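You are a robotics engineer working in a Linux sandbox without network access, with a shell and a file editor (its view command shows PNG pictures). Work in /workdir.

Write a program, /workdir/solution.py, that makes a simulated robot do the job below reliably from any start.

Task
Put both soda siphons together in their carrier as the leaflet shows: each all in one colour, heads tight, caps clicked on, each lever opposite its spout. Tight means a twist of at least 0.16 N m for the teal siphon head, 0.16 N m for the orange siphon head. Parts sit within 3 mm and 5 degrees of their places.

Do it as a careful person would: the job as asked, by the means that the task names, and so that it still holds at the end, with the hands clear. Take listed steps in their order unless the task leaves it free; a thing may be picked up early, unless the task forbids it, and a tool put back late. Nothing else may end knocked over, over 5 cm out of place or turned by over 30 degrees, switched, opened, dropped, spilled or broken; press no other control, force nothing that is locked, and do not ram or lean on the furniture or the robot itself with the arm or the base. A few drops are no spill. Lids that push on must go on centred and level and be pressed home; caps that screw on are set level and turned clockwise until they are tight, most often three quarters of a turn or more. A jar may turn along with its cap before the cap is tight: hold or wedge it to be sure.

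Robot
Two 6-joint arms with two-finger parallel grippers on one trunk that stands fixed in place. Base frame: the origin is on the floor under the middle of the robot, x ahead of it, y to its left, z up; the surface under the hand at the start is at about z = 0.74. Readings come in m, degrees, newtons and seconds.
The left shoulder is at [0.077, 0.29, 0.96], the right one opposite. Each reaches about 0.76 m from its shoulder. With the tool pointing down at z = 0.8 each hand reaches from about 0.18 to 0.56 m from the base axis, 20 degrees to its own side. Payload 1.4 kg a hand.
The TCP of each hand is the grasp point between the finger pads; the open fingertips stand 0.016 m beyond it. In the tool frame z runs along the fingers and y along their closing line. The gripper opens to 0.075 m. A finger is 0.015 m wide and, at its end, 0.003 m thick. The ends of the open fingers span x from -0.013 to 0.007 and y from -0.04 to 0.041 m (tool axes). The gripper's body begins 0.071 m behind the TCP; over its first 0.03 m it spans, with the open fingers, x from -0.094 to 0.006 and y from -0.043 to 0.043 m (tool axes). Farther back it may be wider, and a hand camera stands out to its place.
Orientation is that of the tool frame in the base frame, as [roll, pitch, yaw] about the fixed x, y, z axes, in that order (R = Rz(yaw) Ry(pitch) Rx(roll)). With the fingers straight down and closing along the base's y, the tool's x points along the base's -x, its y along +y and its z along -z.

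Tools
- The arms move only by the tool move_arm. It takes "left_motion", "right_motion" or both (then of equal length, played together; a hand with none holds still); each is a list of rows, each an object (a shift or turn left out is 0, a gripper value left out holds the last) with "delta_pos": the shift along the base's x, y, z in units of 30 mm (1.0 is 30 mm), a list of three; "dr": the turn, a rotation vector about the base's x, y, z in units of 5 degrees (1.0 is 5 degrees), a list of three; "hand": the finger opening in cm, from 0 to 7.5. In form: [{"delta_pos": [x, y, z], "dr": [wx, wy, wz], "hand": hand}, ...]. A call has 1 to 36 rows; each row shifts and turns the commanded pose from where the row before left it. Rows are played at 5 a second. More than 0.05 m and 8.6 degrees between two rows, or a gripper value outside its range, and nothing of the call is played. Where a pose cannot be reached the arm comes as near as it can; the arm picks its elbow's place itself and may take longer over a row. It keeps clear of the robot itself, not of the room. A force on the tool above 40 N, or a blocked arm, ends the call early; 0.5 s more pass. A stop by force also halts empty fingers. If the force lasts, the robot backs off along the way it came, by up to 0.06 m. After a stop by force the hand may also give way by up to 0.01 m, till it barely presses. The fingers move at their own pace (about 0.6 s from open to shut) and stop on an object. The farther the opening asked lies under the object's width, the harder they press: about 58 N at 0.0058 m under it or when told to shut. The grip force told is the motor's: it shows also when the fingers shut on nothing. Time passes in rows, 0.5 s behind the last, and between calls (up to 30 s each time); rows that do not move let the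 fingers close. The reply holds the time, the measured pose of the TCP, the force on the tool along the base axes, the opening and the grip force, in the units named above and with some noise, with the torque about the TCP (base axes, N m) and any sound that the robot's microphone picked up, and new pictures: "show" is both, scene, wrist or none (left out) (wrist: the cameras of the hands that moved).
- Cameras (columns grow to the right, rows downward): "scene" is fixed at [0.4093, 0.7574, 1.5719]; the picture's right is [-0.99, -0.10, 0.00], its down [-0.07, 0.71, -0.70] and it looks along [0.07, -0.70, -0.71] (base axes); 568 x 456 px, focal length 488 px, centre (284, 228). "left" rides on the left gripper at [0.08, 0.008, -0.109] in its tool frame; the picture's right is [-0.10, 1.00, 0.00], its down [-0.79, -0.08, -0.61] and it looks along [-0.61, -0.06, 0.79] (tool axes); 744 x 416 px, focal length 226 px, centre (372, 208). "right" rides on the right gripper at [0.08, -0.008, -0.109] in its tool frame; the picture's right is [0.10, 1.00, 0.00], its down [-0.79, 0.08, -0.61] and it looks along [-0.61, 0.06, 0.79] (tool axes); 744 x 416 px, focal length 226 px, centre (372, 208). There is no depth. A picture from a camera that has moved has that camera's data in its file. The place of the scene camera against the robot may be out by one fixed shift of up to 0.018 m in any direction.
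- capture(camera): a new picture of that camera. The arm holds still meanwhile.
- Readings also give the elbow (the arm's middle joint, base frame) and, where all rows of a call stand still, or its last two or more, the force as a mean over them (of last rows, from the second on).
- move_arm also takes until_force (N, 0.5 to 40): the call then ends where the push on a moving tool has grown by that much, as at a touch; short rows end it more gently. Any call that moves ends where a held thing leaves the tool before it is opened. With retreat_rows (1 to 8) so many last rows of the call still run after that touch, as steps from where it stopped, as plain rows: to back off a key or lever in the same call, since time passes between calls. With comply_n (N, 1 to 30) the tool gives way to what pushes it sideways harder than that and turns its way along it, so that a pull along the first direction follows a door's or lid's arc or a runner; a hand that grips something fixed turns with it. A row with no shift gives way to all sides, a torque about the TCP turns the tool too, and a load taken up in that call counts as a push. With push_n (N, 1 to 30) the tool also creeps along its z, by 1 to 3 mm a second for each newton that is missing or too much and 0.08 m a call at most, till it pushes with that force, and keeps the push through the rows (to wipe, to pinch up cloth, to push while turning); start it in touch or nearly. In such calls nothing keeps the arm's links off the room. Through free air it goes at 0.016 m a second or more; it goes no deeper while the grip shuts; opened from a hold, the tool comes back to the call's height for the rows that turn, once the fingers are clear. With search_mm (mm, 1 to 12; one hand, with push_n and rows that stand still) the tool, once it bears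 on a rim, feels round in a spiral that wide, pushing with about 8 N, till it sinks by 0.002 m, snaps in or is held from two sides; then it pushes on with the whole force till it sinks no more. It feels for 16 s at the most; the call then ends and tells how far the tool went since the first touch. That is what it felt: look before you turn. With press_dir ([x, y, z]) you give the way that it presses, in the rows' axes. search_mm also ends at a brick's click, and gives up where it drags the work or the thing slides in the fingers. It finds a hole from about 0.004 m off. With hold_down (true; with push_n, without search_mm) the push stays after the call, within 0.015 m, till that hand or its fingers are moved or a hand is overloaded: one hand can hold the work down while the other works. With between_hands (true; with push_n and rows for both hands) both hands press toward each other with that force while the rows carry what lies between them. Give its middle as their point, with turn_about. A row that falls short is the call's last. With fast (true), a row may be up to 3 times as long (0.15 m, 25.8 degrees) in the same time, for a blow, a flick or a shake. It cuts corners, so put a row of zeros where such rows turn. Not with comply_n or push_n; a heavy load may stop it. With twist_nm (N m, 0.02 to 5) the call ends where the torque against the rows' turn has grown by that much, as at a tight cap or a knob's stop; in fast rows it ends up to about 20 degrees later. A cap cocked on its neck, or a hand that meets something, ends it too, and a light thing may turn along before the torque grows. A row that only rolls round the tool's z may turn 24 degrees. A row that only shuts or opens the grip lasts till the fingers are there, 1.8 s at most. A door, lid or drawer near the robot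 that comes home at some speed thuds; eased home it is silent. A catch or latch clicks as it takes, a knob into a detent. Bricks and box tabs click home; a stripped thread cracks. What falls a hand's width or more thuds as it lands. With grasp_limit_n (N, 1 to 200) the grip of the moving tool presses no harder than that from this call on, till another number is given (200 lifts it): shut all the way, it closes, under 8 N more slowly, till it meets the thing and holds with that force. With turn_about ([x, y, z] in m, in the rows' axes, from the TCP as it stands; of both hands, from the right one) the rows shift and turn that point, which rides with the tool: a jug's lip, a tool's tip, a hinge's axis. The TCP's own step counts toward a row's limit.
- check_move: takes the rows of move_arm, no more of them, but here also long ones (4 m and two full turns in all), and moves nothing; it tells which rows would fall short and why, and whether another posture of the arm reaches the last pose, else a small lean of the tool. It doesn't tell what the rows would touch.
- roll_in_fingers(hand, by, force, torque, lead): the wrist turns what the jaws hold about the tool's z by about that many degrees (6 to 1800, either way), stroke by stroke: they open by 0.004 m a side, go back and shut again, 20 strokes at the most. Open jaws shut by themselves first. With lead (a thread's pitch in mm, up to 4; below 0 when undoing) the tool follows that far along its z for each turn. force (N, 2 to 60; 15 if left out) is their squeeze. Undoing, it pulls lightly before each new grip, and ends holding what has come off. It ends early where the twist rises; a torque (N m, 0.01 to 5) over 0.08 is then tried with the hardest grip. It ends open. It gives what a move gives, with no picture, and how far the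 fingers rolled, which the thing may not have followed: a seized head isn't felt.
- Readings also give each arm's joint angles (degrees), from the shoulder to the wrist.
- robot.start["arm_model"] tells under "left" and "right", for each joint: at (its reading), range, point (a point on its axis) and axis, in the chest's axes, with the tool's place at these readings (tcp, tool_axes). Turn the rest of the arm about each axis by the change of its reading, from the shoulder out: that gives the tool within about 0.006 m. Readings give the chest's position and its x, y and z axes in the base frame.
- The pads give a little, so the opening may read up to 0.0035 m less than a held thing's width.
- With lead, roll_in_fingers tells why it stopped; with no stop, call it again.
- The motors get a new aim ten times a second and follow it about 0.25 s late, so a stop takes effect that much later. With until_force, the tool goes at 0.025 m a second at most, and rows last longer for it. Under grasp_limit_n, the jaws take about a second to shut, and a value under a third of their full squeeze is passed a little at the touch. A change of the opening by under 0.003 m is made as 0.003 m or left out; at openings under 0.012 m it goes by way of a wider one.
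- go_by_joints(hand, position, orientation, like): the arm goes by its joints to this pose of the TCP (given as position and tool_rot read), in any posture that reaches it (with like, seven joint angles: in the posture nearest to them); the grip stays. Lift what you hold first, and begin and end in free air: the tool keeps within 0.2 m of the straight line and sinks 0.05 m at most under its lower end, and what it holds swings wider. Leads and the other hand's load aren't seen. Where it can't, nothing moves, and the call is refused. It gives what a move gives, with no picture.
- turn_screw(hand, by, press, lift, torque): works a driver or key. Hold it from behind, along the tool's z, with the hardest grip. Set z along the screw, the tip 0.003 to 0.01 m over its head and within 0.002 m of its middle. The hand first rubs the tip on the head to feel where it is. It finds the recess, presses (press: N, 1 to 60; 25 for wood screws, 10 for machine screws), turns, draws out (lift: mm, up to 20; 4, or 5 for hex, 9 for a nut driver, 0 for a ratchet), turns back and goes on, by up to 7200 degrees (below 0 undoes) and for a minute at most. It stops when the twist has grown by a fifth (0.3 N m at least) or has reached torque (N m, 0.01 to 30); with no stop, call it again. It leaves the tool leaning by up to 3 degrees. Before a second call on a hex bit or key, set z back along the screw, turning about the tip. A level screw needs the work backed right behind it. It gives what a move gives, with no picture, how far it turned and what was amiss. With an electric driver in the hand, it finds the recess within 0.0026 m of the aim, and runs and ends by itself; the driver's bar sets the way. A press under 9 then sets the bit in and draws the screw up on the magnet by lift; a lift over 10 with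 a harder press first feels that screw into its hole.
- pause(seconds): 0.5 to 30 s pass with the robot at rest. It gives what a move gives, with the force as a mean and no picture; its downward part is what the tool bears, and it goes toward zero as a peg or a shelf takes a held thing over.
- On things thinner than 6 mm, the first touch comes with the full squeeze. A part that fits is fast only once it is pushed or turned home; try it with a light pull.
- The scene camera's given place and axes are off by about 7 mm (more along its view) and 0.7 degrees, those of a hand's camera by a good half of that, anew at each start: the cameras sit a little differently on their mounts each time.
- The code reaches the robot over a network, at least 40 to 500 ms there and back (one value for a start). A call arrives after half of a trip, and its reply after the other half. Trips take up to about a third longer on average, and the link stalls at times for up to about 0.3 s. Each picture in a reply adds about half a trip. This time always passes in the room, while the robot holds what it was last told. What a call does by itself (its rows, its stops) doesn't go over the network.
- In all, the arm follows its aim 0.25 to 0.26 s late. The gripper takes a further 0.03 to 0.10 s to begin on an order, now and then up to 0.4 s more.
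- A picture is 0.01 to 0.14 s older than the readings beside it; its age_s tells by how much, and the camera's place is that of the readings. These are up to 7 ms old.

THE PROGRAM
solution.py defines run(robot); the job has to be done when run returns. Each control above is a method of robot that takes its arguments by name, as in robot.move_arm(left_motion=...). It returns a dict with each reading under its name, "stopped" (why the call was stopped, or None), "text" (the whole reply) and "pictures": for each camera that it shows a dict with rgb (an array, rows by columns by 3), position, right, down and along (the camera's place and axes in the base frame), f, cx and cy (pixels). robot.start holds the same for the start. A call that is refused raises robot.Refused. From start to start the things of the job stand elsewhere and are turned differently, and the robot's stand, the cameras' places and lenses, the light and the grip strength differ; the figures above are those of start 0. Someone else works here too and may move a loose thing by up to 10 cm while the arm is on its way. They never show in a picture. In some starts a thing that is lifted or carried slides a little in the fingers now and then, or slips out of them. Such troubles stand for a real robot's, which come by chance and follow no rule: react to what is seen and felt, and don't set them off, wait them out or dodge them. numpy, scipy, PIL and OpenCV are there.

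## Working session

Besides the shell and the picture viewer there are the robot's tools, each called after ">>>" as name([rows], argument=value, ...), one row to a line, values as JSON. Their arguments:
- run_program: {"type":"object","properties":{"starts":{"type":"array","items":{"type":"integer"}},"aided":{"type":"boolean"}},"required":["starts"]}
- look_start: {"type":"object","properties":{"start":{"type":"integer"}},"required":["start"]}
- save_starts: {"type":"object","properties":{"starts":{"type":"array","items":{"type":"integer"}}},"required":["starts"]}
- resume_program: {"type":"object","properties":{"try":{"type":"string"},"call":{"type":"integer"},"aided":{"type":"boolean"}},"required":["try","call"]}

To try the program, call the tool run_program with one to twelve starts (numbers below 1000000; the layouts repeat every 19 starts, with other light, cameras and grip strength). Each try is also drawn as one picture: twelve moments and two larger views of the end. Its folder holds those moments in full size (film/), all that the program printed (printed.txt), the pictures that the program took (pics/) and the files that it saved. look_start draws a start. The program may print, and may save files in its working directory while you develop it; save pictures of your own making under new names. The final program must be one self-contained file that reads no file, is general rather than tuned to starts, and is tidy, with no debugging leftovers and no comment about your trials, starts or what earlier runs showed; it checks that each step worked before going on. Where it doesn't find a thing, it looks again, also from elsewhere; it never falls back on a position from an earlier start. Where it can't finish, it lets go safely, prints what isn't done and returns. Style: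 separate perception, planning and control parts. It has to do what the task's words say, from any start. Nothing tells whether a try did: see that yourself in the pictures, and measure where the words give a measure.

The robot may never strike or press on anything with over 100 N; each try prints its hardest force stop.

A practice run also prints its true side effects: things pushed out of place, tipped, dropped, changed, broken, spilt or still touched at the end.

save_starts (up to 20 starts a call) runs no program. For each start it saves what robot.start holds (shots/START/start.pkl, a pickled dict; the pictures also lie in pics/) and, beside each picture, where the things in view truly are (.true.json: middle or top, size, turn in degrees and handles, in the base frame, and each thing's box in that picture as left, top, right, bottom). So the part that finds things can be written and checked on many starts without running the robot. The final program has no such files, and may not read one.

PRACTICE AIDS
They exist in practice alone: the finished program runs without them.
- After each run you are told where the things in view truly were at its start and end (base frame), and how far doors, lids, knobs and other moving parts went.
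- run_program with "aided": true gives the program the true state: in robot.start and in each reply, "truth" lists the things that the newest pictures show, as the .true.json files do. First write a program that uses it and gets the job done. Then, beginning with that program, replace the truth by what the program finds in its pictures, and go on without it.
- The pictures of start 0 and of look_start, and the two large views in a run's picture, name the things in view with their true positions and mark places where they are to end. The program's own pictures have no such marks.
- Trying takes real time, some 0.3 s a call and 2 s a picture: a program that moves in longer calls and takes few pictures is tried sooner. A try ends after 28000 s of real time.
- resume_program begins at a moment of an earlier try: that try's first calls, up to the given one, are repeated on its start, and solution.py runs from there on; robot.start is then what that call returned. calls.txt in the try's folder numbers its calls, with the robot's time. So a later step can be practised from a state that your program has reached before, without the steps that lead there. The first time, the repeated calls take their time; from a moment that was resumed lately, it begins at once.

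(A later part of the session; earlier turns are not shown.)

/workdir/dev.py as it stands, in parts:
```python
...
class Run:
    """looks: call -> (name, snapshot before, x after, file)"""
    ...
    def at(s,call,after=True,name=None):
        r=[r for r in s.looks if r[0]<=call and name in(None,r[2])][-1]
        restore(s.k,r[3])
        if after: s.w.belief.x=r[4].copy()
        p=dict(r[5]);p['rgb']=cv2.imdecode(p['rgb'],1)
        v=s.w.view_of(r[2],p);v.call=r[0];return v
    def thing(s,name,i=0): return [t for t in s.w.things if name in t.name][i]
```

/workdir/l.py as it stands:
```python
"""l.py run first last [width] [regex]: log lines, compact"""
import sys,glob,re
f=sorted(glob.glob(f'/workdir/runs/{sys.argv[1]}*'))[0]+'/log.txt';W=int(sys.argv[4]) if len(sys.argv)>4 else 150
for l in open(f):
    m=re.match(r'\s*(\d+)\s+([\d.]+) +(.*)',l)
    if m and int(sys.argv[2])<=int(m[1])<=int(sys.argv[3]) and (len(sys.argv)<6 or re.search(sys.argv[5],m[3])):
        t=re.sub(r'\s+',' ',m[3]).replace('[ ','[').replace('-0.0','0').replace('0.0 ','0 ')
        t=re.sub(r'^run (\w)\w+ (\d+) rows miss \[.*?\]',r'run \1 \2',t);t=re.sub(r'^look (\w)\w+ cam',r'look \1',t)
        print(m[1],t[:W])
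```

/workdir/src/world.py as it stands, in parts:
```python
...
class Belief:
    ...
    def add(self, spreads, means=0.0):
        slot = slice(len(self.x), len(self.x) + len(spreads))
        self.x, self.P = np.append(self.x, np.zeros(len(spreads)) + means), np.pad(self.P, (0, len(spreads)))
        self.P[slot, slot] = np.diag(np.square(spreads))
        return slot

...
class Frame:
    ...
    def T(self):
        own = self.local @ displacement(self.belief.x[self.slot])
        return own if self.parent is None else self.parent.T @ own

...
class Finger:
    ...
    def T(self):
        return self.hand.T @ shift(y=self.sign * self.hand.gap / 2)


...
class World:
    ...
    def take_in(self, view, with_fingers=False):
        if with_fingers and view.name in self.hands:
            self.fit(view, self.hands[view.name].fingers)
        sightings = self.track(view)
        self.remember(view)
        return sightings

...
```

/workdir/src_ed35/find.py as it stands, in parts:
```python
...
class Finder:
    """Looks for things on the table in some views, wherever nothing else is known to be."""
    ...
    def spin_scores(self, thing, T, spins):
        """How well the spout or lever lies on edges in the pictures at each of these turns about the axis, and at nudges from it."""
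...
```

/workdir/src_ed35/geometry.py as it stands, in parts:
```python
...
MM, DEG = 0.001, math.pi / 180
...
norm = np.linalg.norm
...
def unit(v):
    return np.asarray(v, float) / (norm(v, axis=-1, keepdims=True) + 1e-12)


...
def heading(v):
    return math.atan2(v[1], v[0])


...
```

```bash
cd /workdir; cat src/plan.py
```

```text
# ======================================================================================
# Planning: free space
# ======================================================================================

PARKED = np.array([0, -20, 105, 55, 0, 0]) * DEG


def balls(points, radius):
    return np.column_stack([points, np.full(len(points), radius)])


# The arm as balls (middle, radius); parts far from the fingertips are given some room to spare.
LINK_BALLS = [(joint, balls(np.linspace(a, b, 2 + int(norm(np.subtract(b, a)) / 35)) * MM, (radius + 8) * MM))
              for joint, a, b, radius in RODS]
BODY_BALLS = np.vstack([balls(thin_out(np.minimum(PALM.skin, (9, 9, -0.071)), 0.018), 9 * MM), balls(thin_out(CAMERA_BODY.skin, 0.009), 3 * MM)])
FINGER_SKIN = FINGERS[1].skin
FINGER_BALLS = np.vstack([balls(thin_out(FINGER_SKIN[FINGER_SKIN[:, 2] > -0.015], 0.004), 0),
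                          balls(thin_out(FINGER_SKIN[FINGER_SKIN[:, 2] <= -0.015], 0.012), 3 * MM)])


def hand_balls(gap):
    """The hand's balls at one gap of its fingers, or at each of many."""
    finger = FINGER_BALLS + np.multiply.outer(gap, [(0, 0.5, 0, 0)])
    return np.concatenate([np.broadcast_to(BODY_BALLS, np.shape(gap) + BODY_BALLS.shape), finger, finger * (1, -1, 1, 1)], -2)


def off_table(tool, gap):
    """A pose of the tool, raised if need be so that the fingertips keep off the table."""
    lowest = carry(tool, hand_balls(gap)[len(BODY_BALLS):, :3])[:, 2].min()
    return shift(z=max(TABLE + 5 * MM - lowest, 0)) @ tool


def room_distance(points):
    """The distance to the table and the robot's own stand."""
    x, y, z = np.moveaxis(points, -1, 0)
    stand = np.max([x - 0.17, abs(y) - 0.45, z - 0.885], 0)
    return np.min([z - TABLE, stand, np.hypot(x + 0.07, y) - 0.06], 0)


def obstacles_for(world, hand, but=()):
    """The wall and the things that a hand doesn't carry, as (shape, pose, margin)."""
    return [(WALL, shift(y=world.table_edge), 0)] + [(thing.shape, thing.T, 0.01 if thing is world.leaflet else 0)
                                                     for thing in world.known() if thing not in but and not thing.rides_on(hand)]


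def clearance(hand, readings, gap, obstacles, load=None):
    """How far the arm and its load keep from everything at each of these readings, up to 4 cm."""
    frames, groups = hand.frames(readings), [*LINK_BALLS, (6, hand_balls(gap))]
    if load is not None:
        groups.append((6, balls(carry(inverse(hand.T) @ load.T, thin_out(load.shape.skin, 0.008)), 0)))
    points = np.hstack([carry(frames[:, joint], own[..., :3]) for joint, own in groups])
    radii = np.hstack([own[..., 3] + np.zeros((len(frames), 1)) for _, own in groups])
    gaps = np.minimum(room_distance(points) - radii, 0.04)
    for shape, T, margin in obstacles:
        offsets = points - carry(T, shape.middle)
        near = np.einsum('...i,...i', offsets, offsets) < (shape.radius + margin + radii + gaps) ** 2
        if near.any():
            gaps[near] = np.minimum(gaps[near], shape.distance(carry(inverse(T), points[near])) - radii[near] - margin)
    return gaps.min(1)


def ramp(room, ample):
    """A cost that is 0 where there is ample room, and 1 where there is none."""
    return np.maximum(1 - room / ample, 0) ** 2


def strain(readings, margin=3 * DEG):
    """How awkward postures are; infinite out of reach."""
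    room = np.nan_to_num(np.minimum(readings - JOINT_LOW, JOINT_HIGH - readings), nan=0.0)
    cost = (2 * ramp(room, 25 * DEG) + 8 * ramp(room, 9 * DEG)).sum(-1) + (readings[..., 4] / (80 * DEG)) ** 2 + 9 * ramp(room[..., 4], 33 * DEG)
    return np.where(room.min(-1) > margin, cost, np.inf)


def span(a, b):
    """About how far the hand travels between two postures."""
    return norm((b - a) * (0.55, 0.55, 0.45, 0.27, 0.22, 0.12), axis=-1)


def find_route(world, hand, goal, gap):
    """Postures that lead from the present one to the goal by free straight lines, or None."""
    obstacles, load = obstacles_for(world, hand) + world.other(hand).bodies(), world.load_of(hand)
    ends = np.array([hand.reading, goal])
    at_ends = clearance(hand, ends, gap, obstacles, load)
    if clearance(hand, ends[1:], gap, world.other(hand).bodies())[0] < 0:
        return None

    def free(a, b, ample):
        path = np.linspace(a, b, 2 + int(span(a, b) / 0.012))
        need = np.minimum((at_ends[:, None] - 2 * MM + 8 * ample * span(ends[:, None], path)).min(0), ample)
        return (clearance(hand, path, gap, obstacles, load) >= need).all()

    tools = hand.frames(ends)[:, 6]
    inward = unit((hand.foot.T[:3, 3] - tools[:, :3, 3]) * (1, 1, 0))
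    nodes = np.vstack([ends, *(hand.readings_for(pose(back * inward + up * UP) @ tools)
                               for up in (0.04, 0.1, 0.18) for back in (0, 0.08, 0.18)),
                       *(ends - (0, lift * DEG, 0, 0, 0, 0) for lift in (12, 30))])
    centres = np.vstack([ends, (ends.mean(0) + PARKED) / 2])
    for extra, ample in ((0, 0.025), (25, 0.025), (10, 0.012)):
        nodes = np.vstack([nodes, world.chance.normal(np.repeat(centres, extra, 0), 18 * DEG)])
        nodes = np.vstack([ends, nodes[2:][np.isfinite(strain(nodes[2:]))]])
        lengths, checked = span(nodes[:, None], nodes) + 0.05, set()
        while True:
            distances, before = dijkstra(lengths, indices=1, return_predecessors=True)
            if np.isinf(distances[0]):
                break
            chain = [0]
            while chain[-1] != 1:
                chain.append(before[chain[-1]])
            blocked = next((pair for pair in zip(chain, chain[1:])
                            if pair not in checked and (checked.add(pair) or not free(*nodes[list(pair)], ample))), None)
            if blocked is None:
                return nodes[chain[1:]]
            lengths[blocked] = lengths[blocked[::-1]] = np.inf
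    return None


def parking_posture(world, hand):
    """A posture drawn back from the work, and turned outward as far as the wall leaves room."""
    postures = PARKED + np.outer(np.arange(30, -6, -5) * DEG * np.sign(FEET[hand.side][1]), np.eye(6)[0])
    return postures[np.argmax(np.minimum(clearance(hand, postures, 0.075, obstacles_for(world, hand)), 0.022))]


def find_viewpoint(world, hand, points, across=None, also_clear=(), nearest=0.19, least_drop=0.0, varied=False):
    """A posture from which the hand's camera has the points in plain sight, best square to the direction `across`.

    If `varied`, it isn't always the same one.
    """
    target, mount = points.mean(0), inverse(hand.T) @ hand.camera.T
    bearing, drop, distance, aside = np.array(list(itertools.product(
        np.arange(-120, 121, 12) * DEG, np.array([15, 27, 40, 55, 70]) * DEG, nearest * np.array([1, 1.25, 1.6, 2.1]),
        np.array([-30, 0, 30]) * DEG))).T
    sights = np.column_stack([np.cos(bearing) * np.cos(drop), np.sin(bearing) * np.cos(drop), -np.sin(drop)])
    tools = tool_pose(target - distance[:, None] * sights, bearing + aside, 75 * DEG - drop) @ pose(-mount[:3, 3])
    readings = hand.readings_for(tools)
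    costs = strain(readings) / 2 + 2 * distance / nearest + span(hand.reading, readings) + abs(aside) / 2 + drop
    costs += 12 * np.maximum(least_drop - drop, 0) + varied * world.chance.normal(0, 0.7, len(costs))
    if across is not None:
        costs += 6 * (sights @ across) ** 2
    bodies = obstacles_for(world, hand) + world.other(hand).bodies()
    opaque = [(shape, T, margin) for shape, T, margin in bodies if shape.distance(carry(inverse(T), points)).min() > 3 * MM]
    for k in np.argsort(costs)[:min(300, np.isfinite(costs).sum())]:
        eye = (tools[k] @ mount)[:3, 3]
        hidden = np.any([shape.hides(carry(inverse(T), points), carry(inverse(T), eye), margin) for shape, T, margin in opaque], 0)
        if hidden.mean() < 0.3 and clearance(hand, readings[[k]], hand.gap, bodies + list(also_clear))[0] > 0.02:
            return readings[k]
    return None


# ======================================================================================
# Planning: grasps, and places to take hold anew
# ======================================================================================

# Bands to grip, the better one first: the heights that the fingers keep between, the width, and
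# the z on the pads at which the part's axis passes (all in mm).
BANDS = {'bottle': [(118, 137, 31.6, 3)], 'seal': [(7.5, 15, 27, 10)], 'tube': [(131, 142, 18, 9), (95, 126, 8, 12)],
         'head': [(38, 47, 33.2, 9), (6, 29, 41.4, 6), (49, 55.5, 25.2, 10)], 'pin': [(21, 32, 15.6, 10), (3, 19, 11.6, 10)],
         'cap': [(4, 22, 33, 6), (2, 15, 33, 10)]}
SPINS, LEANS = np.arange(0, 360, 15) * DEG, np.arange(-180, 180, 7.5) * DEG
FLATS = SPINS[1::2]  # a cap has twelve flats; held by its corners, it may roll between the fingers
OPENING, PINCH_OPENING, PINCH_RISE = 0.016, 0.011, 0.04


def gap_for(width):
    """How far the fingers are open as they come down on a part; slim ones topple easily and get more room."""
    return np.maximum(width + OPENING, 0.04)


@functools.cache
def grasps_of(kind):
    """The ways to hold a kind of part: the tool's poses in the part's frame, the widths, the costs, and which are firm."""
    shape, grasps = part_shape(kind, ''), []
    spins = SPINS[:1 if kind in ROUND else None]
    firm = np.isin(spins, FLATS) | (kind != 'cap')
    tip = np.array([(FINGER_NEAR, 0, 16), (-4.4, 0, 16), (-9.7, 0, 12), (-16, 0, 3)]) * MM
    for (rank, band), lean in itertools.product(enumerate(BANDS[kind]), LEANS):
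        low, high, width, depth = np.multiply(band, MM)
        G = tool_pose((0, 0, 0), 0, lean) @ shift(MM, 0, -depth)
        heights = carry(G, tip)[:, 2]
        G = shift(z=low - heights.min() if abs(lean) < 91 * DEG else high - heights.max()) @ G
        axis = np.outer(np.arange(low, high, MM / 2), UP)
        touch = (FINGERS[1].distance(carry(inverse(G), axis) + (0, MM, 0)) < 0).sum() * MM / 2
        spun = turn('z', spins) @ G
        hand = np.vstack([hand_balls(width + 0.004), hand_balls(gap_for(width))[len(BODY_BALLS):]])
        gaps = (shape.distance(carry(spun, hand[:, :3])) - hand[:, 3]).min(1)
        metal = np.min([solid.distance(carry(spun, hand[:, :3])).min(1) for solid in shape.solids[1:]] + [np.ones(len(spun))], 0)
        if touch > 3.5 * MM:
            costs = 0.5 * rank + 3 * MM / touch + ramp(metal, 0.008) + ~firm
            grasps += itertools.compress(zip(spun, itertools.repeat(width), costs, firm), gaps > 1.2 * MM)
    return [np.array(column) for column in zip(*grasps)]


@functools.cache
def surface_of(kind):
    """Spots that lie close together all over a kind of part."""
    shape = part_shape(kind, '')
    cell = min(shape.radius / 22, 2 * MM)
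    grid = np.stack(np.meshgrid(*map(np.arange, shape.skin.min(0) - cell, shape.skin.max(0) + cell, [cell] * 3)), -1).reshape(-1, 3)
    spots = grid[abs(shape.distance(grid) - cell / 2) < cell / 2]
    normals = unit(np.column_stack([shape.distance(spots + step) - shape.distance(spots - step) for step in np.eye(3) * MM]))
    return spots - normals * shape.distance(spots)[:, None]


def pinches(part, tools):
    """Where fingers meet a part if they shut from these poses: both spots, and how far from square the forces are there.

    That is told from how much sooner fingers that are a little bigger meet it than smaller ones.
    """
    spots = surface_of(part.kind)
    x, y, z = np.moveaxis(carry(inverse(tools) @ part.T, spots) / MM, -1, 0).astype(np.float32)
    off_pad = np.max([x - FINGER_NEAR, np.interp(z, *np.array(FINGER)[::-1, :2].T) - x, z - FINGER[0][0]], 0).astype(np.float32)
    reaches = np.array([y, -y]) - 3 * np.maximum(off_pad - np.float32([1, -0.5, -2, -3.5]).reshape(-1, 1, 1, 1), 0) ** 2
    meetings = reaches.max(3)
    weights = np.exp(np.maximum(reaches[1] - meetings[1, ..., None], -9) / 0.3)
    a, b = carry(part.T, weights @ spots / weights.sum(2, keepdims=True))
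    offline = np.arccos((unit(a - b) * tools[:, :3, 1]).sum(1).clip(-1, 1))
    return a, b, np.hypot(np.arctan((meetings[:2] - meetings[2:]).max(1) / 3), offline)


def free_spots(world, part):
    """Places on the table with room for a part and a hand around it; as far as may be, some for each hand and some for both."""
    spots = np.array(list(itertools.product(np.arange(0.3, 0.53, 0.025), np.arange(max(-0.5, world.table_edge + 0.12), 0.45, 0.025),
                                             [TABLE + 0.01])))
    room = np.min([thing.shape.distance(carry(inverse(thing.T), spots)) for thing in world.known() if thing is not part], 0)
    chosen = []
    for k in np.argsort(-np.minimum(room, 0.12) + 0.01 * abs(spots[:, 1])):
        if room[k] > part.shape.radius / 2 + 0.035 and all(norm(spots[k] - other) > 0.07 for other in chosen):
            chosen.append(spots[k])
    lanes = list(np.digitize([spot[1] for spot in chosen], (-0.12, 0.12)))
    return [chosen[k] for k in sorted(range(len(chosen)), key=lambda k: lanes[:k].count(lanes[k]))[:12]]


def table_poses(world, part, tipped=0):
    """For each free spot and way to rest there, the poses of the part that look alike; `tipped` by so many degrees toward how it leans now."""
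    rests = []
    for lean, spins in RESTS[part.kind]:
        if lean == 0 or part.kind in ('head', 'tube') or part.upset and part.T[2, 2] < math.cos(lean * DEG) + 0.5:
            yaws = SPINS[:1] if lean == tipped == 0 and part.kind in ROUND else SPINS[::2]
            lean += np.clip(part.lean / DEG - lean, -tipped, tipped)
            rests += [turn('z', yaw) @ resting(part.shape, lean, spin) for spin in spins or [0] for yaw in yaws]
    return [shift(*spot[:2]) @ rest @ alike(part) for spot in free_spots(world, part) for rest in rests]


def alike(part):
    return turn('z', SPINS[:None if part.kind in ROUND else 1])


def in_the_way(world, hand, part):
    """What a hand has to keep clear of when it takes a part or puts it down, with the other arm drawn back."""
    other = world.other(hand)
    return obstacles_for(world, hand, [part]) + [(shape, T, margin + 0.02) for shape, T, margin in other.bodies(parking_posture(world, other))]


class Leg:
    """One hand at one place of a part: the part's pose, the tool's pose on it, and the width there."""

    def __init__(self, hand, place, grasp, width, rise, at_goal=False, firm=False, makeshift=False):
        self.hand, self.place, self.grasp, self.width, self.rise = hand, place, grasp, width, rise
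        self.at_goal, self.firm, self.makeshift = at_goal, firm, makeshift
        self.gap = width + PINCH_OPENING if makeshift else gap_for(width)
        self.shaky = False  # so poor a makeshift that the part, unless it would topple, had better be raked nearer

    @property
    def tool(self):
        return self.place @ self.grasp

    def crowding(self, part, obstacles, least=2 * MM):
        """A cost for how near the hand comes to things on its way down and up, and its fingers to spouts and levers."""
        readings = self.hand.readings_for(shift(z=np.linspace(0.004, self.rise, 5)) @ self.tool)
        obstacles = [*obstacles, (part.shape, self.place, -MM if self.makeshift else -3 * MM)]
        room = min(clearance(self.hand, readings, self.gap, obstacles))
        metal = [carry(T, solid.skin) for shape, T, _ in obstacles for solid in shape.solids
                 if solid.colour == 'steel' and norm(T[:3, 3] - self.tool[:3, 3]) < 0.16]
        if metal and room > least:
            tools = shift(z=np.arange(0, self.rise, 3 * MM)) @ self.tool
            room = min(room, *(finger.distance(carry(inverse(tools @ shift(y=sign * self.gap / 2)), np.vstack(metal))).min() - MM
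                               for sign, finger in FINGERS.items()))
        return 3 * ramp(room, 0.008) if room > least else math.inf


def awkwardness(hand, tools, rises, margin=3 * DEG):
    """The mean strain at tool poses and so high above them."""
    costs = strain(hand.readings_for(tools), margin)
    near = np.isfinite(costs)
    costs[near] += strain(hand.readings_for(shift(z=np.broadcast_to(rises, len(tools))[near]) @ tools[near]), margin)
    return costs / 2


def rate_pinches(hand, part, tools, obstacles):
    """Centres makeshift grasps on the part; gives them with their widths and costs. Those that won't do cost much, so they can be bettered."""
    a, b, skews = pinches(part, tools)
    middles, closing = (a + b) / 2, tools[:, :3, 1]
    tools = tools @ shift(y=((middles - tools[:, :3, 3]) * closing).sum(1))
    widths = ((a - b) * closing).sum(1)
    gaps = widths + PINCH_OPENING
    costs = ((skews / (15 * DEG)) ** 4).mean(0) + (norm(middles - part.middle, axis=1) + widths) / part.shape.radius
    rooms = [clearance(hand, np.nan_to_num(hand.readings_for(shift(z=2 * MM) @ tools)), gaps, obstacles)]
    for height in (0.003, 0.01, 0.02):
        fingers = carry(inverse(part.T) @ shift(z=height) @ tools, hand_balls(gaps)[:, len(BODY_BALLS):, :3])
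        rooms.append(part.shape.distance(fingers).min(1) + 2 * MM)
    costs += sum(3 * ramp(room, 0.008) + 2 * np.maximum(0.004 - room, 0) / MM for room in rooms) + 4 * (gaps / 0.07) ** 6
    return tools, widths, costs + 3 * closing[:, 2] ** 2 + 0.6 * awkwardness(hand, tools, PINCH_RISE)


def makeshift_leg(world, part, also_clear=()):
    """A way to pinch a part that lies too awkwardly for a proper grasp, or None. The best of many chance tries are varied in rounds."""
    chance, options, pad = world.chance, [], shift(MM, 0, -0.011)
    spots = carry(part.T, surface_of(part.kind))
    for hand in world.hands.values():
        obstacles = [*in_the_way(world, hand, part), *also_clear]
        bearings, tilts, rolls = chance.uniform((-70, 0, -120), (70, 90, 120), (40000, 3)).T * DEG
        tools = tool_pose(chance.choice(spots, len(tilts)), heading(part.middle - hand.foot.T[:3, 3]) + bearings, tilts, rolls) @ pad
        for kept in (80, 50, 40, 30, 20, 10, 10, 10):
            above = carry(tools, BODY_BALLS[::4, :3])[..., 2].min(1) > TABLE
            tools = tools[above & np.isfinite(awkwardness(hand, tools, PINCH_RISE))][:2400]
            if not len(tools):
                break
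            rated = (rate_pinches(hand, part, own, obstacles) for own in np.array_split(tools, 1 + len(tools) // 100))
            tools, widths, costs = map(np.concatenate, zip(*rated))
            best = np.argsort(costs)[:kept]
            legs = [Leg(hand, part.T, inverse(part.T) @ tools[k], widths[k], PINCH_RISE, makeshift=True) for k in best[:3]]
            options += [(cost + leg.crowding(part, obstacles), leg) for cost, leg in zip(costs[best], legs)]
            changes = chance.normal(0, six(1.5 * MM, 3 * DEG), (15, len(best), 6)) * np.linspace(0, 1.5, 15)[:, None, None]
            tools = np.tile(tools[best], (15, 1, 1)) @ inverse(pad) @ displacement(changes.reshape(-1, 6)) @ pad
    cost, leg = min(options, key=lambda option: option[0], default=(math.inf, None))
    if cost < 90:
        leg.shaky = (cost > 7 or leg.hand.readings_for(leg.tool)[2] < 46 * DEG) and part.kind not in ROUND
        return leg
    return None


class Transfer:
    """The ways to bring a part from where it is (station 0) to its goal (station 1), perhaps by stations on the table.

    For `fitting`, the goal must be reached with a firm hold.
    """
    REGRASP = 4.0

    def __init__(self, world, part, goals, rises, tables=(), also_clear=(), fitting=False):
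        self.part, self.hands = part, list(world.hands.values())
        self.obstacles = {hand: [*in_the_way(world, hand, part), *also_clear] for hand in self.hands}
        self.grasps, self.widths, grasp_costs, self.firm = grasps_of(part.kind)
        self.held, self.total = None, math.inf
        if part.parent in self.hands:
            self.grasps = np.concatenate([self.grasps, [inverse(part.T) @ part.parent.T]])
            self.widths, self.firm = np.append(self.widths, part.parent.gap), np.append(self.firm, part.firm)
            grasp_costs = np.append(grasp_costs, 0)
            self.held = 2 * (len(self.grasps) - 1) + self.hands.index(part.parent)
        stations = [(part.T @ alike(part))[:None if self.held is None else 0], goals, *tables]
        self.places, self.stations = np.concatenate(stations), np.repeat(range(len(stations)), [len(own) for own in stations])
        self.rises = np.append(rises, np.full(len(tables), 0.045))[self.stations]

        ups = self.places[:, 2, :3]
        slant, pitch = ups @ self.grasps[:, :3, 1].T, ups @ self.grasps[:, :3, 2].T
        camera_low = self.places[:, 2, 3:] + ups @ carry(self.grasps, (0.09, 0, -0.102)).T
        likely = (abs(slant) < np.where(abs(ups[:, 2:]) < 0.99, 0.75, 0.2)) & (camera_low > TABLE + 0.005) & (self.lowest() > TABLE - 2 * MM)
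        likely[:, -1] |= self.held is not None
        likely[self.stations == 1] &= self.firm | (not fitting)
        place, grasp = np.nonzero(likely & (pitch < 0.1))
        costs = grasp_costs[grasp] / 2 + 5 * slant[place, grasp] ** 2 + 0.4 * (1 + pitch[place, grasp])
        strains = np.vstack([np.column_stack([
            awkwardness(hand, self.places[p] @ self.grasps[g], self.rises[p], (4 if self.held is None else 2) * DEG) for hand in self.hands])
            for p, g in np.array_split(np.array([place, grasp]), 1 + len(place) // 20000, axis=1)])
        costs = costs[:, None] + strains * np.where(self.stations[place, None] == 1, 1.3, 0.8)
        edge, side = np.nonzero(np.isfinite(costs))
        self.place, self.hold, self.cost = place[edge], 2 * grasp[edge] + side, costs[edge, side]
        self.station, self.checked = self.stations[self.place], np.zeros(len(edge), bool)

    def lowest(self):
        """How low the open hand comes at each place with each grasp."""
        levels, level = np.unique(self.places[:, 2].round(5), axis=0, return_inverse=True)
        own = hand_balls(gap_for(self.widths))
        points = carry(self.grasps, own[..., :3])
        return np.array([(points @ row[:3] - own[..., 3]).min(1) + row[3] for row in levels])[level.ravel()]

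    def leg(self, edge):
        place, (grasp, side) = self.place[edge], divmod(self.hold[edge], 2)
        return Leg(self.hands[side], self.places[place], self.grasps[grasp], self.widths[grasp], self.rises[place],
                   at_goal=self.station[edge] == 1, firm=self.firm[grasp])

    def check(self, edge):
        leg = self.leg(edge)
        self.cost[edge] += leg.crowding(self.part, self.obstacles[leg.hand], 0 if self.hold[edge] == self.held else 2 * MM)
        self.checked[edge] = True

    def easiest_take(self):
        """The easiest way to get hold of the part where it is, or None."""
        edges = np.nonzero(self.station == 0)[0]
        while np.isfinite(self.cost[edges]).any():
            edge = edges[self.cost[edges].argmin()]
            if self.checked[edge]:
                return self.leg(edge)
            self.check(edge)
        return None

    def best_leg(self):
        """What to do next on the cheapest way: where to take the part, or where to put it if it is held."""
        while True:
            left = np.full(self.stations.max() + 2, np.inf)
            left[1] = 0
            for _ in range(4):
                putting, onward = self.cost + left[self.station], np.full(2 * len(self.grasps), np.inf)
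                np.minimum.at(onward, self.hold, putting)
                taking = np.where(self.hold == self.held, np.inf, self.cost + onward[self.hold] + self.REGRASP)
                np.minimum.at(left, self.station, taking)
            chain, options = [], np.nonzero(self.station == 0 if self.held is None else self.hold == self.held)[0]
            holding = self.held is not None
            while not (chain and self.station[chain[-1]] == 1):
                totals = (self.cost + left[self.station] if holding else taking)[options]
                if not np.isfinite(totals).any() or len(chain) > 10:
                    return None
                chain.append(options[totals.argmin()])
                if not self.checked[chain[-1]]:
                    ranked = options[np.argsort(totals)[:np.isfinite(totals).sum()]]
                    for edge in ranked[~self.checked[ranked]][:6]:
                        self.check(edge)
                    break
                options = np.nonzero(self.station == self.station[chain[-1]] if holding else self.hold == self.hold[chain[-1]])[0]
                holding = not holding
            else:
                self.total = sum(self.cost[chain])
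                return self.leg(chain[0])


def any_take(world, part, also_clear=()):
    """A way to get hold of a part on the table, a proper one if there is one; or None."""
    return (Transfer(world, part, part.T[None], (0.045, 0.045), also_clear=also_clear).easiest_take()
            or makeshift_leg(world, part, also_clear))


def rake_line(world, part):
    """Where a tube's foot starts behind a part, and where it ends, to draw the part toward an arm and into the open."""
    body = carry(part.T, part.shape.solids[0].skin)
    middle = np.append(body.mean(0)[:2], body[:, 2].min() + 0.009)
    others, options = [thing for thing in world.known() if thing is not part and not isinstance(thing.parent, Hand)], []
    for way in turn('z', SPINS)[:, :3, 0]:
        behind = middle - np.outer(np.arange(0, 0.1, MM), way)
        start = behind[part.shape.distance(carry(inverse(part.T), behind)) < 0.018][-1]
        end = middle + 0.055 * way
        line = np.linspace(start, end + 0.02 * way, 12)
        room = min(thing.shape.distance(carry(inverse(thing.T), line)).min() for thing in others)
        reach = min(norm(end - hand.foot.T[:3, 3]) for hand in world.hands.values())
        options.append((reach + norm(start - middle) + 0.3 * ramp(room, 0.05), start, end))
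    return min(options, key=lambda option: option[0])[1:]


def rake_poses(start, end):
    """Poses of a tube with its foot at the start of a line, upright or leaning ahead."""
    leans = pose(start) @ turn('z', heading(end - start)) @ turn('y', np.array([0, 6, 12]) * DEG)
    return (leans[:, None] @ turn('z', SPINS)).reshape(-1, 4, 4)


def next_leg(world, part, goals, rises):
    """The next leg of a part's way to be fitted; straight to the goal unless that is too awkward."""
    direct = Transfer(world, part, goals, rises, fitting=True)
    if direct.held is None and direct.easiest_take() is None:
        return None
    leg = direct.best_leg()
    tables = table_poses(world, part) if direct.total > Transfer.REGRASP + 2 else []
    return Transfer(world, part, goals, rises, tables, fitting=True).best_leg() if tables else leg


# ======================================================================================
# Planning: turning a head on its bottle
# ======================================================================================

class Sweep:
    """A hand that grips a head from the side, just above its spout, and swings about its axis between two bearings."""
    LEAN, LOWEST, OPEN = 75 * DEG, 0.041, 0.047

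    def __init__(self, head, hand, first=0.0, last=0.0):
        self.head, self.hand, self.first, self.last = head, hand, first, last

    def tool(self, bearing, lift=0.0):
        grasp = tool_pose((0, 0, 0), 0, self.LEAN) @ shift(MM, 0, -0.009)
        height = self.LOWEST + lift - carry(grasp, (FINGER_NEAR * MM, 0, 0.016))[2]
        return pose(self.head.T[:3, 3]) @ turn('z', bearing) @ shift(z=height) @ grasp

    def bearing(self):
        return heading(self.hand.T[:2, 2])


def find_sweep(world, head):
    """The widest easy swing that either hand can make about a head, or None."""
    bearings, options = np.arange(110, -111, -5) * DEG, []
    for hand in world.hands.values():
        sweep = Sweep(head, hand)
        readings = hand.readings_for(sweep.tool(bearings, -0.004))
        costs = np.maximum(strain(readings), strain(hand.readings_for(sweep.tool(bearings, 0.035))))
        reached = np.isfinite(costs)
        if reached.any():
            room = clearance(hand, readings[reached], Sweep.OPEN, obstacles_for(world, hand, [head]))
            costs[reached] += np.where(room > 0.012, 0, np.inf)
        for first, steps in itertools.product(range(len(bearings)), range(6, 25)):
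            if first + steps < len(bearings):
                worst = costs[first:first + steps + 1].max()
                options.append((steps / 24 - 0.2 * worst - 1.5 * max(worst - 0.8, 0), hand, bearings[first], bearings[first + steps]))
    worth, *sweep = max(options, key=lambda option: option[0])
    return Sweep(head, *sweep) if np.isfinite(worth) else None
```

```bash
cd /workdir; sed -n 150,231p src/find.py; cat v.py | head -50; python3 l.py 040_start408 700 895 200 "STEP|Setback|RESPUN|stopp|take|confirm" 
```

```text
    def find(self, thing, near=None):
        """Puts a thing where the views show it. If they only hint at a place, that is returned; `near` is a point and a radius."""
        thing.found = False
        candidates = (self.streaks if thing.kind == 'tube' else self.candidates)(thing, near)
        good = [(self.with_spin(thing, T), view) for T, agreement, view in candidates if agreement > (0.15 if thing.kind == 'pin' else 0.25)]
        if good:
            doubtful = (thing.upset or thing.small) and len(good) > 1
            self.place(thing, *(max(good, key=lambda guess: self.trial(thing, *guess)) if doubtful else good[0]))
        return [carry(T, thing.shape.middle) for T, agreement, _ in candidates[:not good] if agreement > 0.05]

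    def spin_scores(self, thing, T, spins):
        """How well the spout or lever lies on edges in the pictures at each of these turns about the axis, and at nudges from it."""
        metal, body = Shape(thing.shape.solids[1:]), Shape(thing.shape.solids[:1])
        others = [(other.shape, other.T, 0) for other in self.world.known() if other is not thing]
        scores, offsets, poses = np.zeros((len(spins), len(self.NUDGES))), np.arange(-7, 7.1, 0.5), T @ turn('z', spins)
        for view in self.views:
            outlines = [Outline(view, metal, spun, 50) for spun in poses]
            drop_hidden(view, outlines, [(body, T, 0), *others, *view.robot_bodies])
            for row, outline, spun in zip(scores, outlines, poses):
                outline.keep(outline.rim | (thing.kind == 'cap'))
                if len(outline):
                    moves = np.outer(outline.slopes(view, spun)[1] @ adjoint(T)[:, 5], self.NUDGES).clip(-5, 5)
                    places = np.stack(np.broadcast_arrays(2 * (moves - offsets[0]), np.arange(len(outline))[:, None]), -1)
                    row += outline.spacing * (sample(outline.ridges(view, offsets), places) - 0.2).sum(0)
        return scores

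    def spin_error(self, thing):
        """By how much a head or cap is turned about its own axis from where it is believed to be, and whether that shows clearly."""
        spins = np.arange(-176, 180, 8) * DEG
        scores, errors = self.spin_scores(thing, thing.T, spins).ravel(), np.add.outer(spins, self.NUDGES).ravel()
        merits = scores - np.minimum((errors / (2 * DEG)) ** 2, self.CLEAR_SPIN) - abs(errors)
        weights = np.exp((merits - merits.max()) / 3) * (abs(errors - errors[merits.argmax()]) < 10 * DEG)
        error = np.average(errors, weights=weights)
        return error, scores[merits.argmax()] > self.CLEAR_SPIN and np.average((errors - error) ** 2, weights=weights) < (0.7 * DEG) ** 2

    def with_spin(self, thing, T):
        """Completes a pose that was found by colour alone; of two ways round, a fixture keeps the nearer."""
        if thing.kind in ('carrier', 'stand'):
            return T @ turn('z', math.pi * (T[:3, 0] @ thing.T[:3, 0] < 0))
        if thing.kind in ROUND:
            return T
        spins = np.arange(0, 360, 8) * DEG
        if abs(T[2, 2]) < 0.5:
            lean = angle_between(T[:3, 2], UP) / DEG
            spins = np.array(min(RESTS[thing.kind], key=lambda rest: abs(rest[0] - lean))[1]) * DEG
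            T = T @ turn('z', math.pi - heading(T[2, :2] * [1, -1]))
        return T @ turn('z', spins[self.spin_scores(thing, T, spins).max(1).argmax()])

    def leaflet_pose(self):
        """The pose at which the leaflet's rim has light paper inside and something darker outside."""
        width, height, lean = LEAFLET
        t = np.linspace(0.03, 0.97, 10)[:, None]
        corners = np.array([(0, -width / 2, 0), (0, -width / 2, height), (0, width / 2, height), (0, width / 2, 0)]) * MM
        sides = list(zip(corners, np.roll(corners, -1, 0)))
        rim = np.vstack([a + t * (b - a) for a, b in sides])
        outward = np.repeat([unit(np.cross(b - a, (-1, 0, 0))) for a, b in sides], len(t), 0)
        best, spans = np.array([0.75, 0, 0]), np.array([0.2, 0.5, 40 * DEG])
        for step in (0.02, 0.008, 0.003):
            trials = best + np.array(list(itertools.product(*(np.arange(-s, s + 1e-6, d) for s, d in zip(spans, np.array([1, 1, 4]) * step)))))
            poses = shift(trials[:, 0], trials[:, 1], TABLE) @ turn('z', trials[:, 2]) @ turn('y', lean * DEG)
            scores = np.zeros(len(trials))
            for view in self.views:
                light = cv2.GaussianBlur(view.light, (0, 0), 1.5)
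                (inner, depths), (outer, _) = (view.project(carry(poses, rim + sign * step * outward)) for sign in (-0.7, 0.7))
                clear = view.shows(inner, depths) & view.shows(outer, depths) & (sample(view.robot_cover, outer) == 0)
                inner, outer = sample(light, inner), sample(light, outer)
                scores += (clear * (inner > 110) * (np.clip((inner - outer) / 35, -1, 1) - 0.3)).sum(1) - 0.3 * (clear * (inner <= 110)).sum(1)
            best, spans = trials[scores.argmax()], np.array([2, 2, 8]) * step
        return shift(best[0], best[1], TABLE) @ turn('z', best[2])

    def table_edge(self):
        """The y at which the light table gives way to the dark wall, or None if that isn't in view."""
        ys, xs = np.arange(-0.95, -0.4, 0.004), np.arange(0.26, 0.85, 0.02)
        scores = np.zeros(len(ys))
        for view in self.views:
            strips = np.stack(np.broadcast_arrays(xs, np.append(ys + 0.015, ys - 0.015)[:, None], TABLE), -1)
            pixels, depths = view.project(strips)
            clear = np.logical_and(*np.split(view.shows(pixels, depths) & (sample(view.robot_cover, pixels) == 0), 2))
            inner, outer = np.split(sample(view.rgb, pixels).mean(-1), 2)
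            scores += (clear * np.clip((inner - outer) / (inner + 1), -0.4, 0.4)).sum(1) / (0.2 + abs(view.T[1, 3] + 0.6))
        return ys[scores.argmax()] if scores.max() > 3 else None
"""v.py run scale cols call[b] ...   whole pictures;  v.py run z:thing[:i]:radius_mm[:dz] cols call..  zoom"""
exec(open('/workdir/dev.py').read())
r=Run(sys.argv[1]);ims=[]
for c in sys.argv[4:]:
    v=r.at(int(c.rstrip('bn')),'b' not in c);m='n' not in c
    if sys.argv[2][0]=='z':
        _,name,i,rad,dz,size=(sys.argv[2].split(':')+['0','400'][len(sys.argv[2].split(':'))-4:])
        t=r.thing(name.replace('_',' '),int(i));ims.append(zoom(r.w,v,carry(t.T,t.shape.middle*[0,0,1]+[0,0,float(dz)*MM]),float(rad)*MM,int(size),f'{v.call} {v.name}',m))
    else: ims.append(show(r.w,v,float(sys.argv[2]),None,f'{v.call} {v.name}',m))
grid(ims,int(sys.argv[3]))
758 confirm 
760 confirmed True [0.3 0.2 0.1 0.1 0.4 0] []
760 STEP fit brass pin
760 take brass pin right lean 52 at [0.55 -0.16 0.74] q [5. 63. 62. 46. 52. 83.]
807 confirm 
809 confirmed True [0.2 0.5 -0.3 -0.4 0 0.0] []
809 STEP fit teal cap
812 RESPUN teal cap 2.3 now -71.1 True []
812 take teal cap left lean 45 at [0.41 05 0.74] q [-53. 47. 96. 7. 34. 47.]
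832 RESPUN teal head 0.2 now -90.3 True []
832 RESPUN teal cap 0 now -90.5 False []
838 RESPUN teal head -0.1 now -90.4 True []
838 RESPUN teal cap 0 now -89.6 False []
844 RESPUN teal head 0.1 now -90.2 True []
844 RESPUN teal cap 0 now -89.7 False []
849 confirm 
851 confirmed True [0 -0.1 0.1 -0.2 0.1 0.5] []
851 RESPUN teal cap -0.1 now -89.9 False []
851 STEP fit orange cap
854 RESPUN orange cap 0.6 now 114.1 True []
854 take orange cap right lean 0 at [0.32 -0.15 0.74] q [28. 35. 114. 30. -0. -17.]
878 RESPUN orange cap -0.4 now -120.7 True []
878 take orange cap left lean 52 at [0.32 0. 0.74] q [-49. 31. 147. -53. 1. 1.]
```

```bash
cd /workdir; cat dev.py; sed -n 255,292p src/job.py
```

```text
import pickle,sys,json,os,time,glob
for _n in 'geometry shapes parts view world find plan control job'.split():
    exec(compile(open(f'/workdir/src/{_n}.py').read(),f'/workdir/src/{_n}.py','exec'))
_s=open('/workdir/src/debug.py').read()
exec(_s[_s.index('def mmdeg'):_s.index('class Spy')])
from PIL import Image,ImageDraw
np.set_printoptions(precision=2,suppress=True,linewidth=170)
def draw(view,items,sc=2,crop=None,rot=True,block=(),label=None,count=400):
    im=Image.fromarray(np.clip(view.rgb,0,255).astype(np.uint8))
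    l,t,r,b=[int(v) for v in (crop if crop is not None else (0,0,*view.size))]
    im=im.crop((l,t,r,b)).resize((int((r-l)*sc),int((b-t)*sc)),Image.BICUBIC);d=ImageDraw.Draw(im)
    os_=[Outline(view,s,T,count=count) for s,T in items]
    if os_: drop_hidden(view,os_,[(s,T,0) for s,T in list(items)+list(block)])
    for o in os_:
        for u,rim in zip(o.pixels,o.rim):
            x,y=(u+0.5-[l,t])*sc
            d.rectangle((x-.5,y-.5,x+.5,y+.5),fill=(0,255,0) if rim else (0,120,255))
    im=im.rotate(180) if rot else im
    if label is not None: ImageDraw.Draw(im).text((3,3),str(label),fill=(255,255,0))
    return im
def grid(ims,cols,fn='/workdir/v/a.png'):
    w=max(i.width for i in ims);h=max(i.height for i in ims)
    M=Image.new('RGB',(w*cols,h*((len(ims)+cols-1)//cols)))
    for k,i in enumerate(ims): M.paste(i,(k%cols*w,k//cols*h))
    M.save(fn)
def around(view,X,r):
    u,z=view.project(np.array(X));k=r*view.f/z
    return (u[0]-k,u[1]-k,u[0]+k,u[1]+k),k
def loadpic(png):
    j=json.load(open(png[:-4]+'.json'));j['rgb']=np.array(Image.open(png).convert('RGB'));return j
def truth_poses(tr):
    out=[]
    for t in tr:
        n=t['name'].split();kind=n[-1];col=n[0] if n[0] in('teal','orange') else None
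        c=np.array(t['centre']);yaw=t['yaw']*DEG
        if kind=='leaflet': T=pose([c[0],c[1],TABLE])@turn('z',yaw+math.pi/2)@shift(x=-0.0965)
        elif kind=='carrier': T=pose([c[0],c[1],TABLE])@turn('z',yaw+math.pi/2)
        elif kind=='cap': T=pose([c[0],c[1],TABLE])@turn('z',yaw-math.pi/2)@shift(x=0.015)
        elif kind=='head': T=pose(c)@turn('z',yaw-math.pi/2)@turn('y',math.pi/2)@turn('z',70*DEG)@shift(-0.0155,0,-0.028)
        else: T=pose([c[0],c[1],t['foot_top_z'][0]])@turn('z',yaw)
        out.append((kind,col,T))
    return out
def seed(w,tr,sig=1.0):
    for kind,col,T in truth_poses(tr):
        t=next(t for t in w.things if t.kind==kind and not t.found and col in(None,t.colour))
        if kind=='carrier': w.table_edge=T[1,3]-0.64
        t.reset(T,Thing.SLIDES*sig*(6 if kind in('head','cap') else 1),Thing.SLIDES)
def show(w,v,sc=1,crop=None,label=None,marks=True):
    v.T=v.camera.T
    return draw(v,[(t.shape,t.T) for t in w.known()] if marks else [],sc,crop,v.name!='scene',[(s,T) for s,T,m in w.robot_bodies(v)],label)
def zoom(w,v,X,r,size=400,label=None,marks=True):
    v.T=v.camera.T;c,k=around(v,X,r);c=[int(x) for x in c];c[2]=c[0]+int(2*k);c[3]=c[1]+int(2*k)
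    return show(w,v,size/int(2*k),c,label,marks)
class Stub:
    Refused=ValueError
    def __init__(s,start): s.start=start
class Run:
    """looks: call -> (name, snapshot before, x after, file)"""
    def __init__(s,run):
        run=sorted(glob.glob(f'/workdir/runs/{run}*'))[0].split('/')[-1]
        s.name=run;s.R=list(records(run));s.k=Assembler(Stub(s.R[0][2]));s.w=s.k.world
        s.looks=[r for r in s.R if r[1]=='look']
        s.calls={r[0]:r for r in s.R if r[1]=='call'}
    def at(s,call,after=True,name=None):
        r=[r for r in s.looks if r[0]<=call and name in(None,r[2])][-1]
        restore(s.k,r[3])
        if after: s.w.belief.x=r[4].copy()
        p=dict(r[5]);p['rgb']=cv2.imdecode(p['rgb'],1)
        v=s.w.view_of(r[2],p);v.call=r[0];return v
    def thing(s,name,i=0): return [t for t in s.w.things if name in t.name][i]
        if hand.gap < 2 * MM or not (leg.makeshift or -squash < hand.gap - leg.width < 2 * MM):
            part.lose()
            raise Setback(f'the fingers missed the {part.name}')
        held = inverse(hand.T) @ part.T
        if leg.makeshift:
            held = shift(y=-(held @ leg.grasp)[1, 3]) @ held
        else:
            nearest = held[:3, 3] - (held[:3, 3] @ held[:3, 2]) * held[:3, 2]
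            squaring = np.cross(held[:3, 2], held[:3, 2] * (1, 0, 1))
            held = shift(y=-nearest[1]) @ about(nearest, displacement(six(0, squaring))) @ held
            if part.kind == 'cap' and leg.firm:
                held = held @ turn('z', wrap((heading(held[1]) - FLATS[0]) * len(FLATS)) / len(FLATS))
        part.reset(hand.T @ held, np.zeros(6), Thing.IN_GRIP, hand)
        part.firm = leg.firm
        part.shake(3 if leg.makeshift else 1)
        if leg.makeshift:
            self.draw_in(hand, part)
        self.rise(hand)
        self.check_sight(hand, part)

    def draw_in(self, hand, part):
        """Draws a pinched part nearer, just above the table if there is room, so that it is easier to reach should it slip."""
        inward = unit((hand.foot.T[:3, 3] - part.middle) * (1, 1, 0))
        tools = pose(np.outer([0.01, 0.02, 0.03, 0.04], inward) + 0.007 * UP) @ hand.T
        obstacles = [(shape, T, margin + 0.008) for shape, T, margin in obstacles_for(self.world, hand)]
        if (clearance(hand, hand.readings_for(tools), hand.gap, obstacles, part) > 2 * MM).all():
            self.arms[hand].glide(tools[-1], free=False)

    def release(self, hand, part, support, play):
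        part.attach(support, play)
        self.arms[hand].fingers(hand.gap + OPENING)

    def set_down(self, part, leg):
        """Puts a held part on the table; one that has shifted out of sight is let go a little higher."""
        hand, arm = leg.hand, self.arms[leg.hand]

        def target(height=0.0):
            return shift(z=height) @ off_table(shift(z=MM) @ leg.place @ inverse(part.T) @ hand.T, hand.gap + OPENING)
```

```bash
cd /workdir; cat > t106.py <<'E'
exec(open('/workdir/dev.py').read())
r=Run('040_start408')
h=r.thing('orange head')
for rec in r.looks:
    c=rec[0]
    if 686<=c<=900:
        v=r.at(c,True,rec[2]); w=r.w
        v.T=v.camera.T
        w.take_in(v)
        side=abs(unit(v.camera.T[:3, 3] - h.middle) @ h.T[:3, 1])
        f=Finder(w,[v])
        spins=np.arange(-24,25,8)*DEG
        sc=f.spin_scores(h,h.T,spins).ravel(); er=np.add.outer(spins,f.NUDGES).ravel()
        k=sc.argmax()
        print(c,rec[2],'side %.2f'%side,'dist %.0f'%(1000*norm(v.camera.T[:3,3]-h.middle)),'believed %.1f'%(heading(h.T[:2,0])/DEG),'best %.1f score %.0f'%((heading(h.T[:2,0])+er[k])/DEG,sc[k]), 'at0 %.0f'%sc[abs(er).argmin()])
E
timeout 500 python3 t106.py
```

```text
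688 scene side 0.83 dist 1278 believed 179.3 best 187.0 score 11 at0 8
690 left side 0.54 dist 413 believed 179.3 best 188.5 score 14 at0 4
691 left side 0.53 dist 413 believed 177.8 best 189.5 score 14 at0 10
696 left side 0.40 dist 266 believed 177.1 best 149.3 score 0 at0 0
698 left side 0.38 dist 278 believed 177.2 best 149.4 score 0 at0 0
704 left side 0.40 dist 265 believed 177.1 best 149.3 score 0 at0 0
708 left side 0.69 dist 240 believed 177.5 best 189.2 score 51 at0 -0
711 left side 0.71 dist 234 believed 177.5 best 189.2 score 53 at0 0
712 right side 0.50 dist 153 believed 177.3 best 150.5 score 1 at0 0
716 left side 0.72 dist 229 believed 177.5 best 189.3 score 49 at0 6
717 right side 0.50 dist 153 believed 177.4 best 150.2 score 2 at0 0
730 left side 0.73 dist 230 believed 177.5 best 189.2 score 46 at0 6
731 right side 0.50 dist 153 believed 177.4 best 151.2 score 3 at0 0
746 left side 0.73 dist 229 believed 177.5 best 189.2 score 54 at0 11
747 right side 0.50 dist 153 believed 177.5 best 151.7 score 2 at0 0
753 left side 0.74 dist 225 believed 177.5 best 189.3 score 51 at0 9
754 right side 0.50 dist 153 believed 177.5 best 151.3 score 0 at0 0
756 left side 0.77 dist 219 believed 177.5 best 189.7 score 21 at0 0
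759 left side 0.72 dist 233 believed 177.5 best 189.2 score 50 at0 7
760 right side 0.50 dist 153 believed 177.5 best 150.8 score 1 at0 0
764 right side 0.94 dist 320 believed 177.6 best 149.8 score 1 at0 0
766 right side 0.90 dist 333 believed 177.6 best 149.8 score 0 at0 0
773 right side 0.94 dist 319 believed 177.5 best 151.8 score 1 at0 0
777 right side 0.49 dist 156 believed 177.4 best 189.7 score 23 at0 0
780 right side 0.51 dist 151 believed 177.7 best 189.5 score 36 at0 7
781 left side 0.80 dist 241 believed 177.8 best 188.6 score 33 at0 8
792 right side 0.51 dist 149 believed 177.7 best 189.5 score 40 at0 -2
793 left side 0.80 dist 241 believed 177.8 best 189.1 score 27 at0 2
796 right side 0.50 dist 150 believed 177.8 best 189.5 score 42 at0 -8
797 left side 0.80 dist 241 believed 177.8 best 190.1 score 27 at0 1
802 right side 0.51 dist 145 believed 177.8 best 189.5 score 39 at0 10
803 left side 0.80 dist 241 believed 177.8 best 188.6 score 27 at0 2
805 right side 0.53 dist 139 believed 177.7 best 190.0 score 27 at0 -11
808 right side 0.47 dist 156 believed 177.8 best 189.5 score 28 at0 -6
809 left side 0.80 dist 241 believed 177.8 best 189.0 score 27 at0 6
810 scene side 0.82 dist 1277 believed 177.5 best 182.3 score 8 at0 6
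812 right side 0.05 dist 165 believed 177.5 best 191.2 score 27 at0 -30
817 left side 0.20 dist 333 believed 177.5 best 149.7 score 0 at0 0
819 left side 0.19 dist 346 believed 177.4 best 149.7 score 0 at0 0
824 left side 0.20 dist 332 believed 177.4 best 149.7 score 0 at0 0
828 left side 0.71 dist 231 believed 177.4 best 190.1 score 46 at0 -4
831 left side 0.75 dist 221 believed 177.4 best 189.6 score 46 at0 -2
832 right side 0.52 dist 154 believed 177.4 best 149.6 score 0 at0 0
837 left side 0.74 dist 218 believed 177.4 best 189.6 score 57 at0 2
838 right side 0.52 dist 154 believed 177.4 best 149.7 score 0 at0 0
843 left side 0.75 dist 215 believed 177.4 best 190.1 score 45 at0 -1
844 right side 0.52 dist 154 believed 177.4 best 149.6 score 0 at0 0
850 left side 0.72 dist 228 believed 177.4 best 189.1 score 56 at0 -2
851 right side 0.52 dist 154 believed 177.4 best 149.6 score 0 at0 0
852 scene side 0.82 dist 1276 believed 177.3 best 188.5 score 11 at0 5
854 right side 0.26 dist 263 believed 177.5 best 149.7 score 0 at0 0
858 right side 0.49 dist 375 believed 177.4 best 149.6 score 0 at0 0
860 right side 0.48 dist 377 believed 177.4 best 149.6 score 0 at0 0
865 right side 0.49 dist 373 believed 177.3 best 149.6 score 0 at0 0
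869 right side 0.27 dist 201 believed 177.3 best 149.6 score 0 at0 0
871 right side 0.26 dist 206 believed 177.3 best 149.6 score 0 at0 0
875 right side 0.28 dist 201 believed 177.4 best 149.6 score 0 at0 0
876 scene side 0.82 dist 1277 believed 177.3 best 189.6 score 12 at0 5
878 right side 0.35 dist 314 believed 177.3 best 190.6 score 11 at0 0
884 left side 0.25 dist 393 believed 177.3 best 175.1 score 1 at0 -2
886 left side 0.24 dist 405 believed 177.3 best 156.1 score 3 at0 0
890 left side 0.25 dist 391 believed 177.3 best 174.6 score 2 at0 -2
894 left side 0.29 dist 151 believed 177.6 best 189.4 score 59 at0 -2
897 left side 0.33 dist 142 believed 177.8 best 189.1 score 60 at0 -4
898 right side 0.91 dist 244 believed 177.4 best 191.1 score 33 at0 5
900 left side 0.32 dist 142 believed -170.7 best -170.5 score 54 at0 31
```

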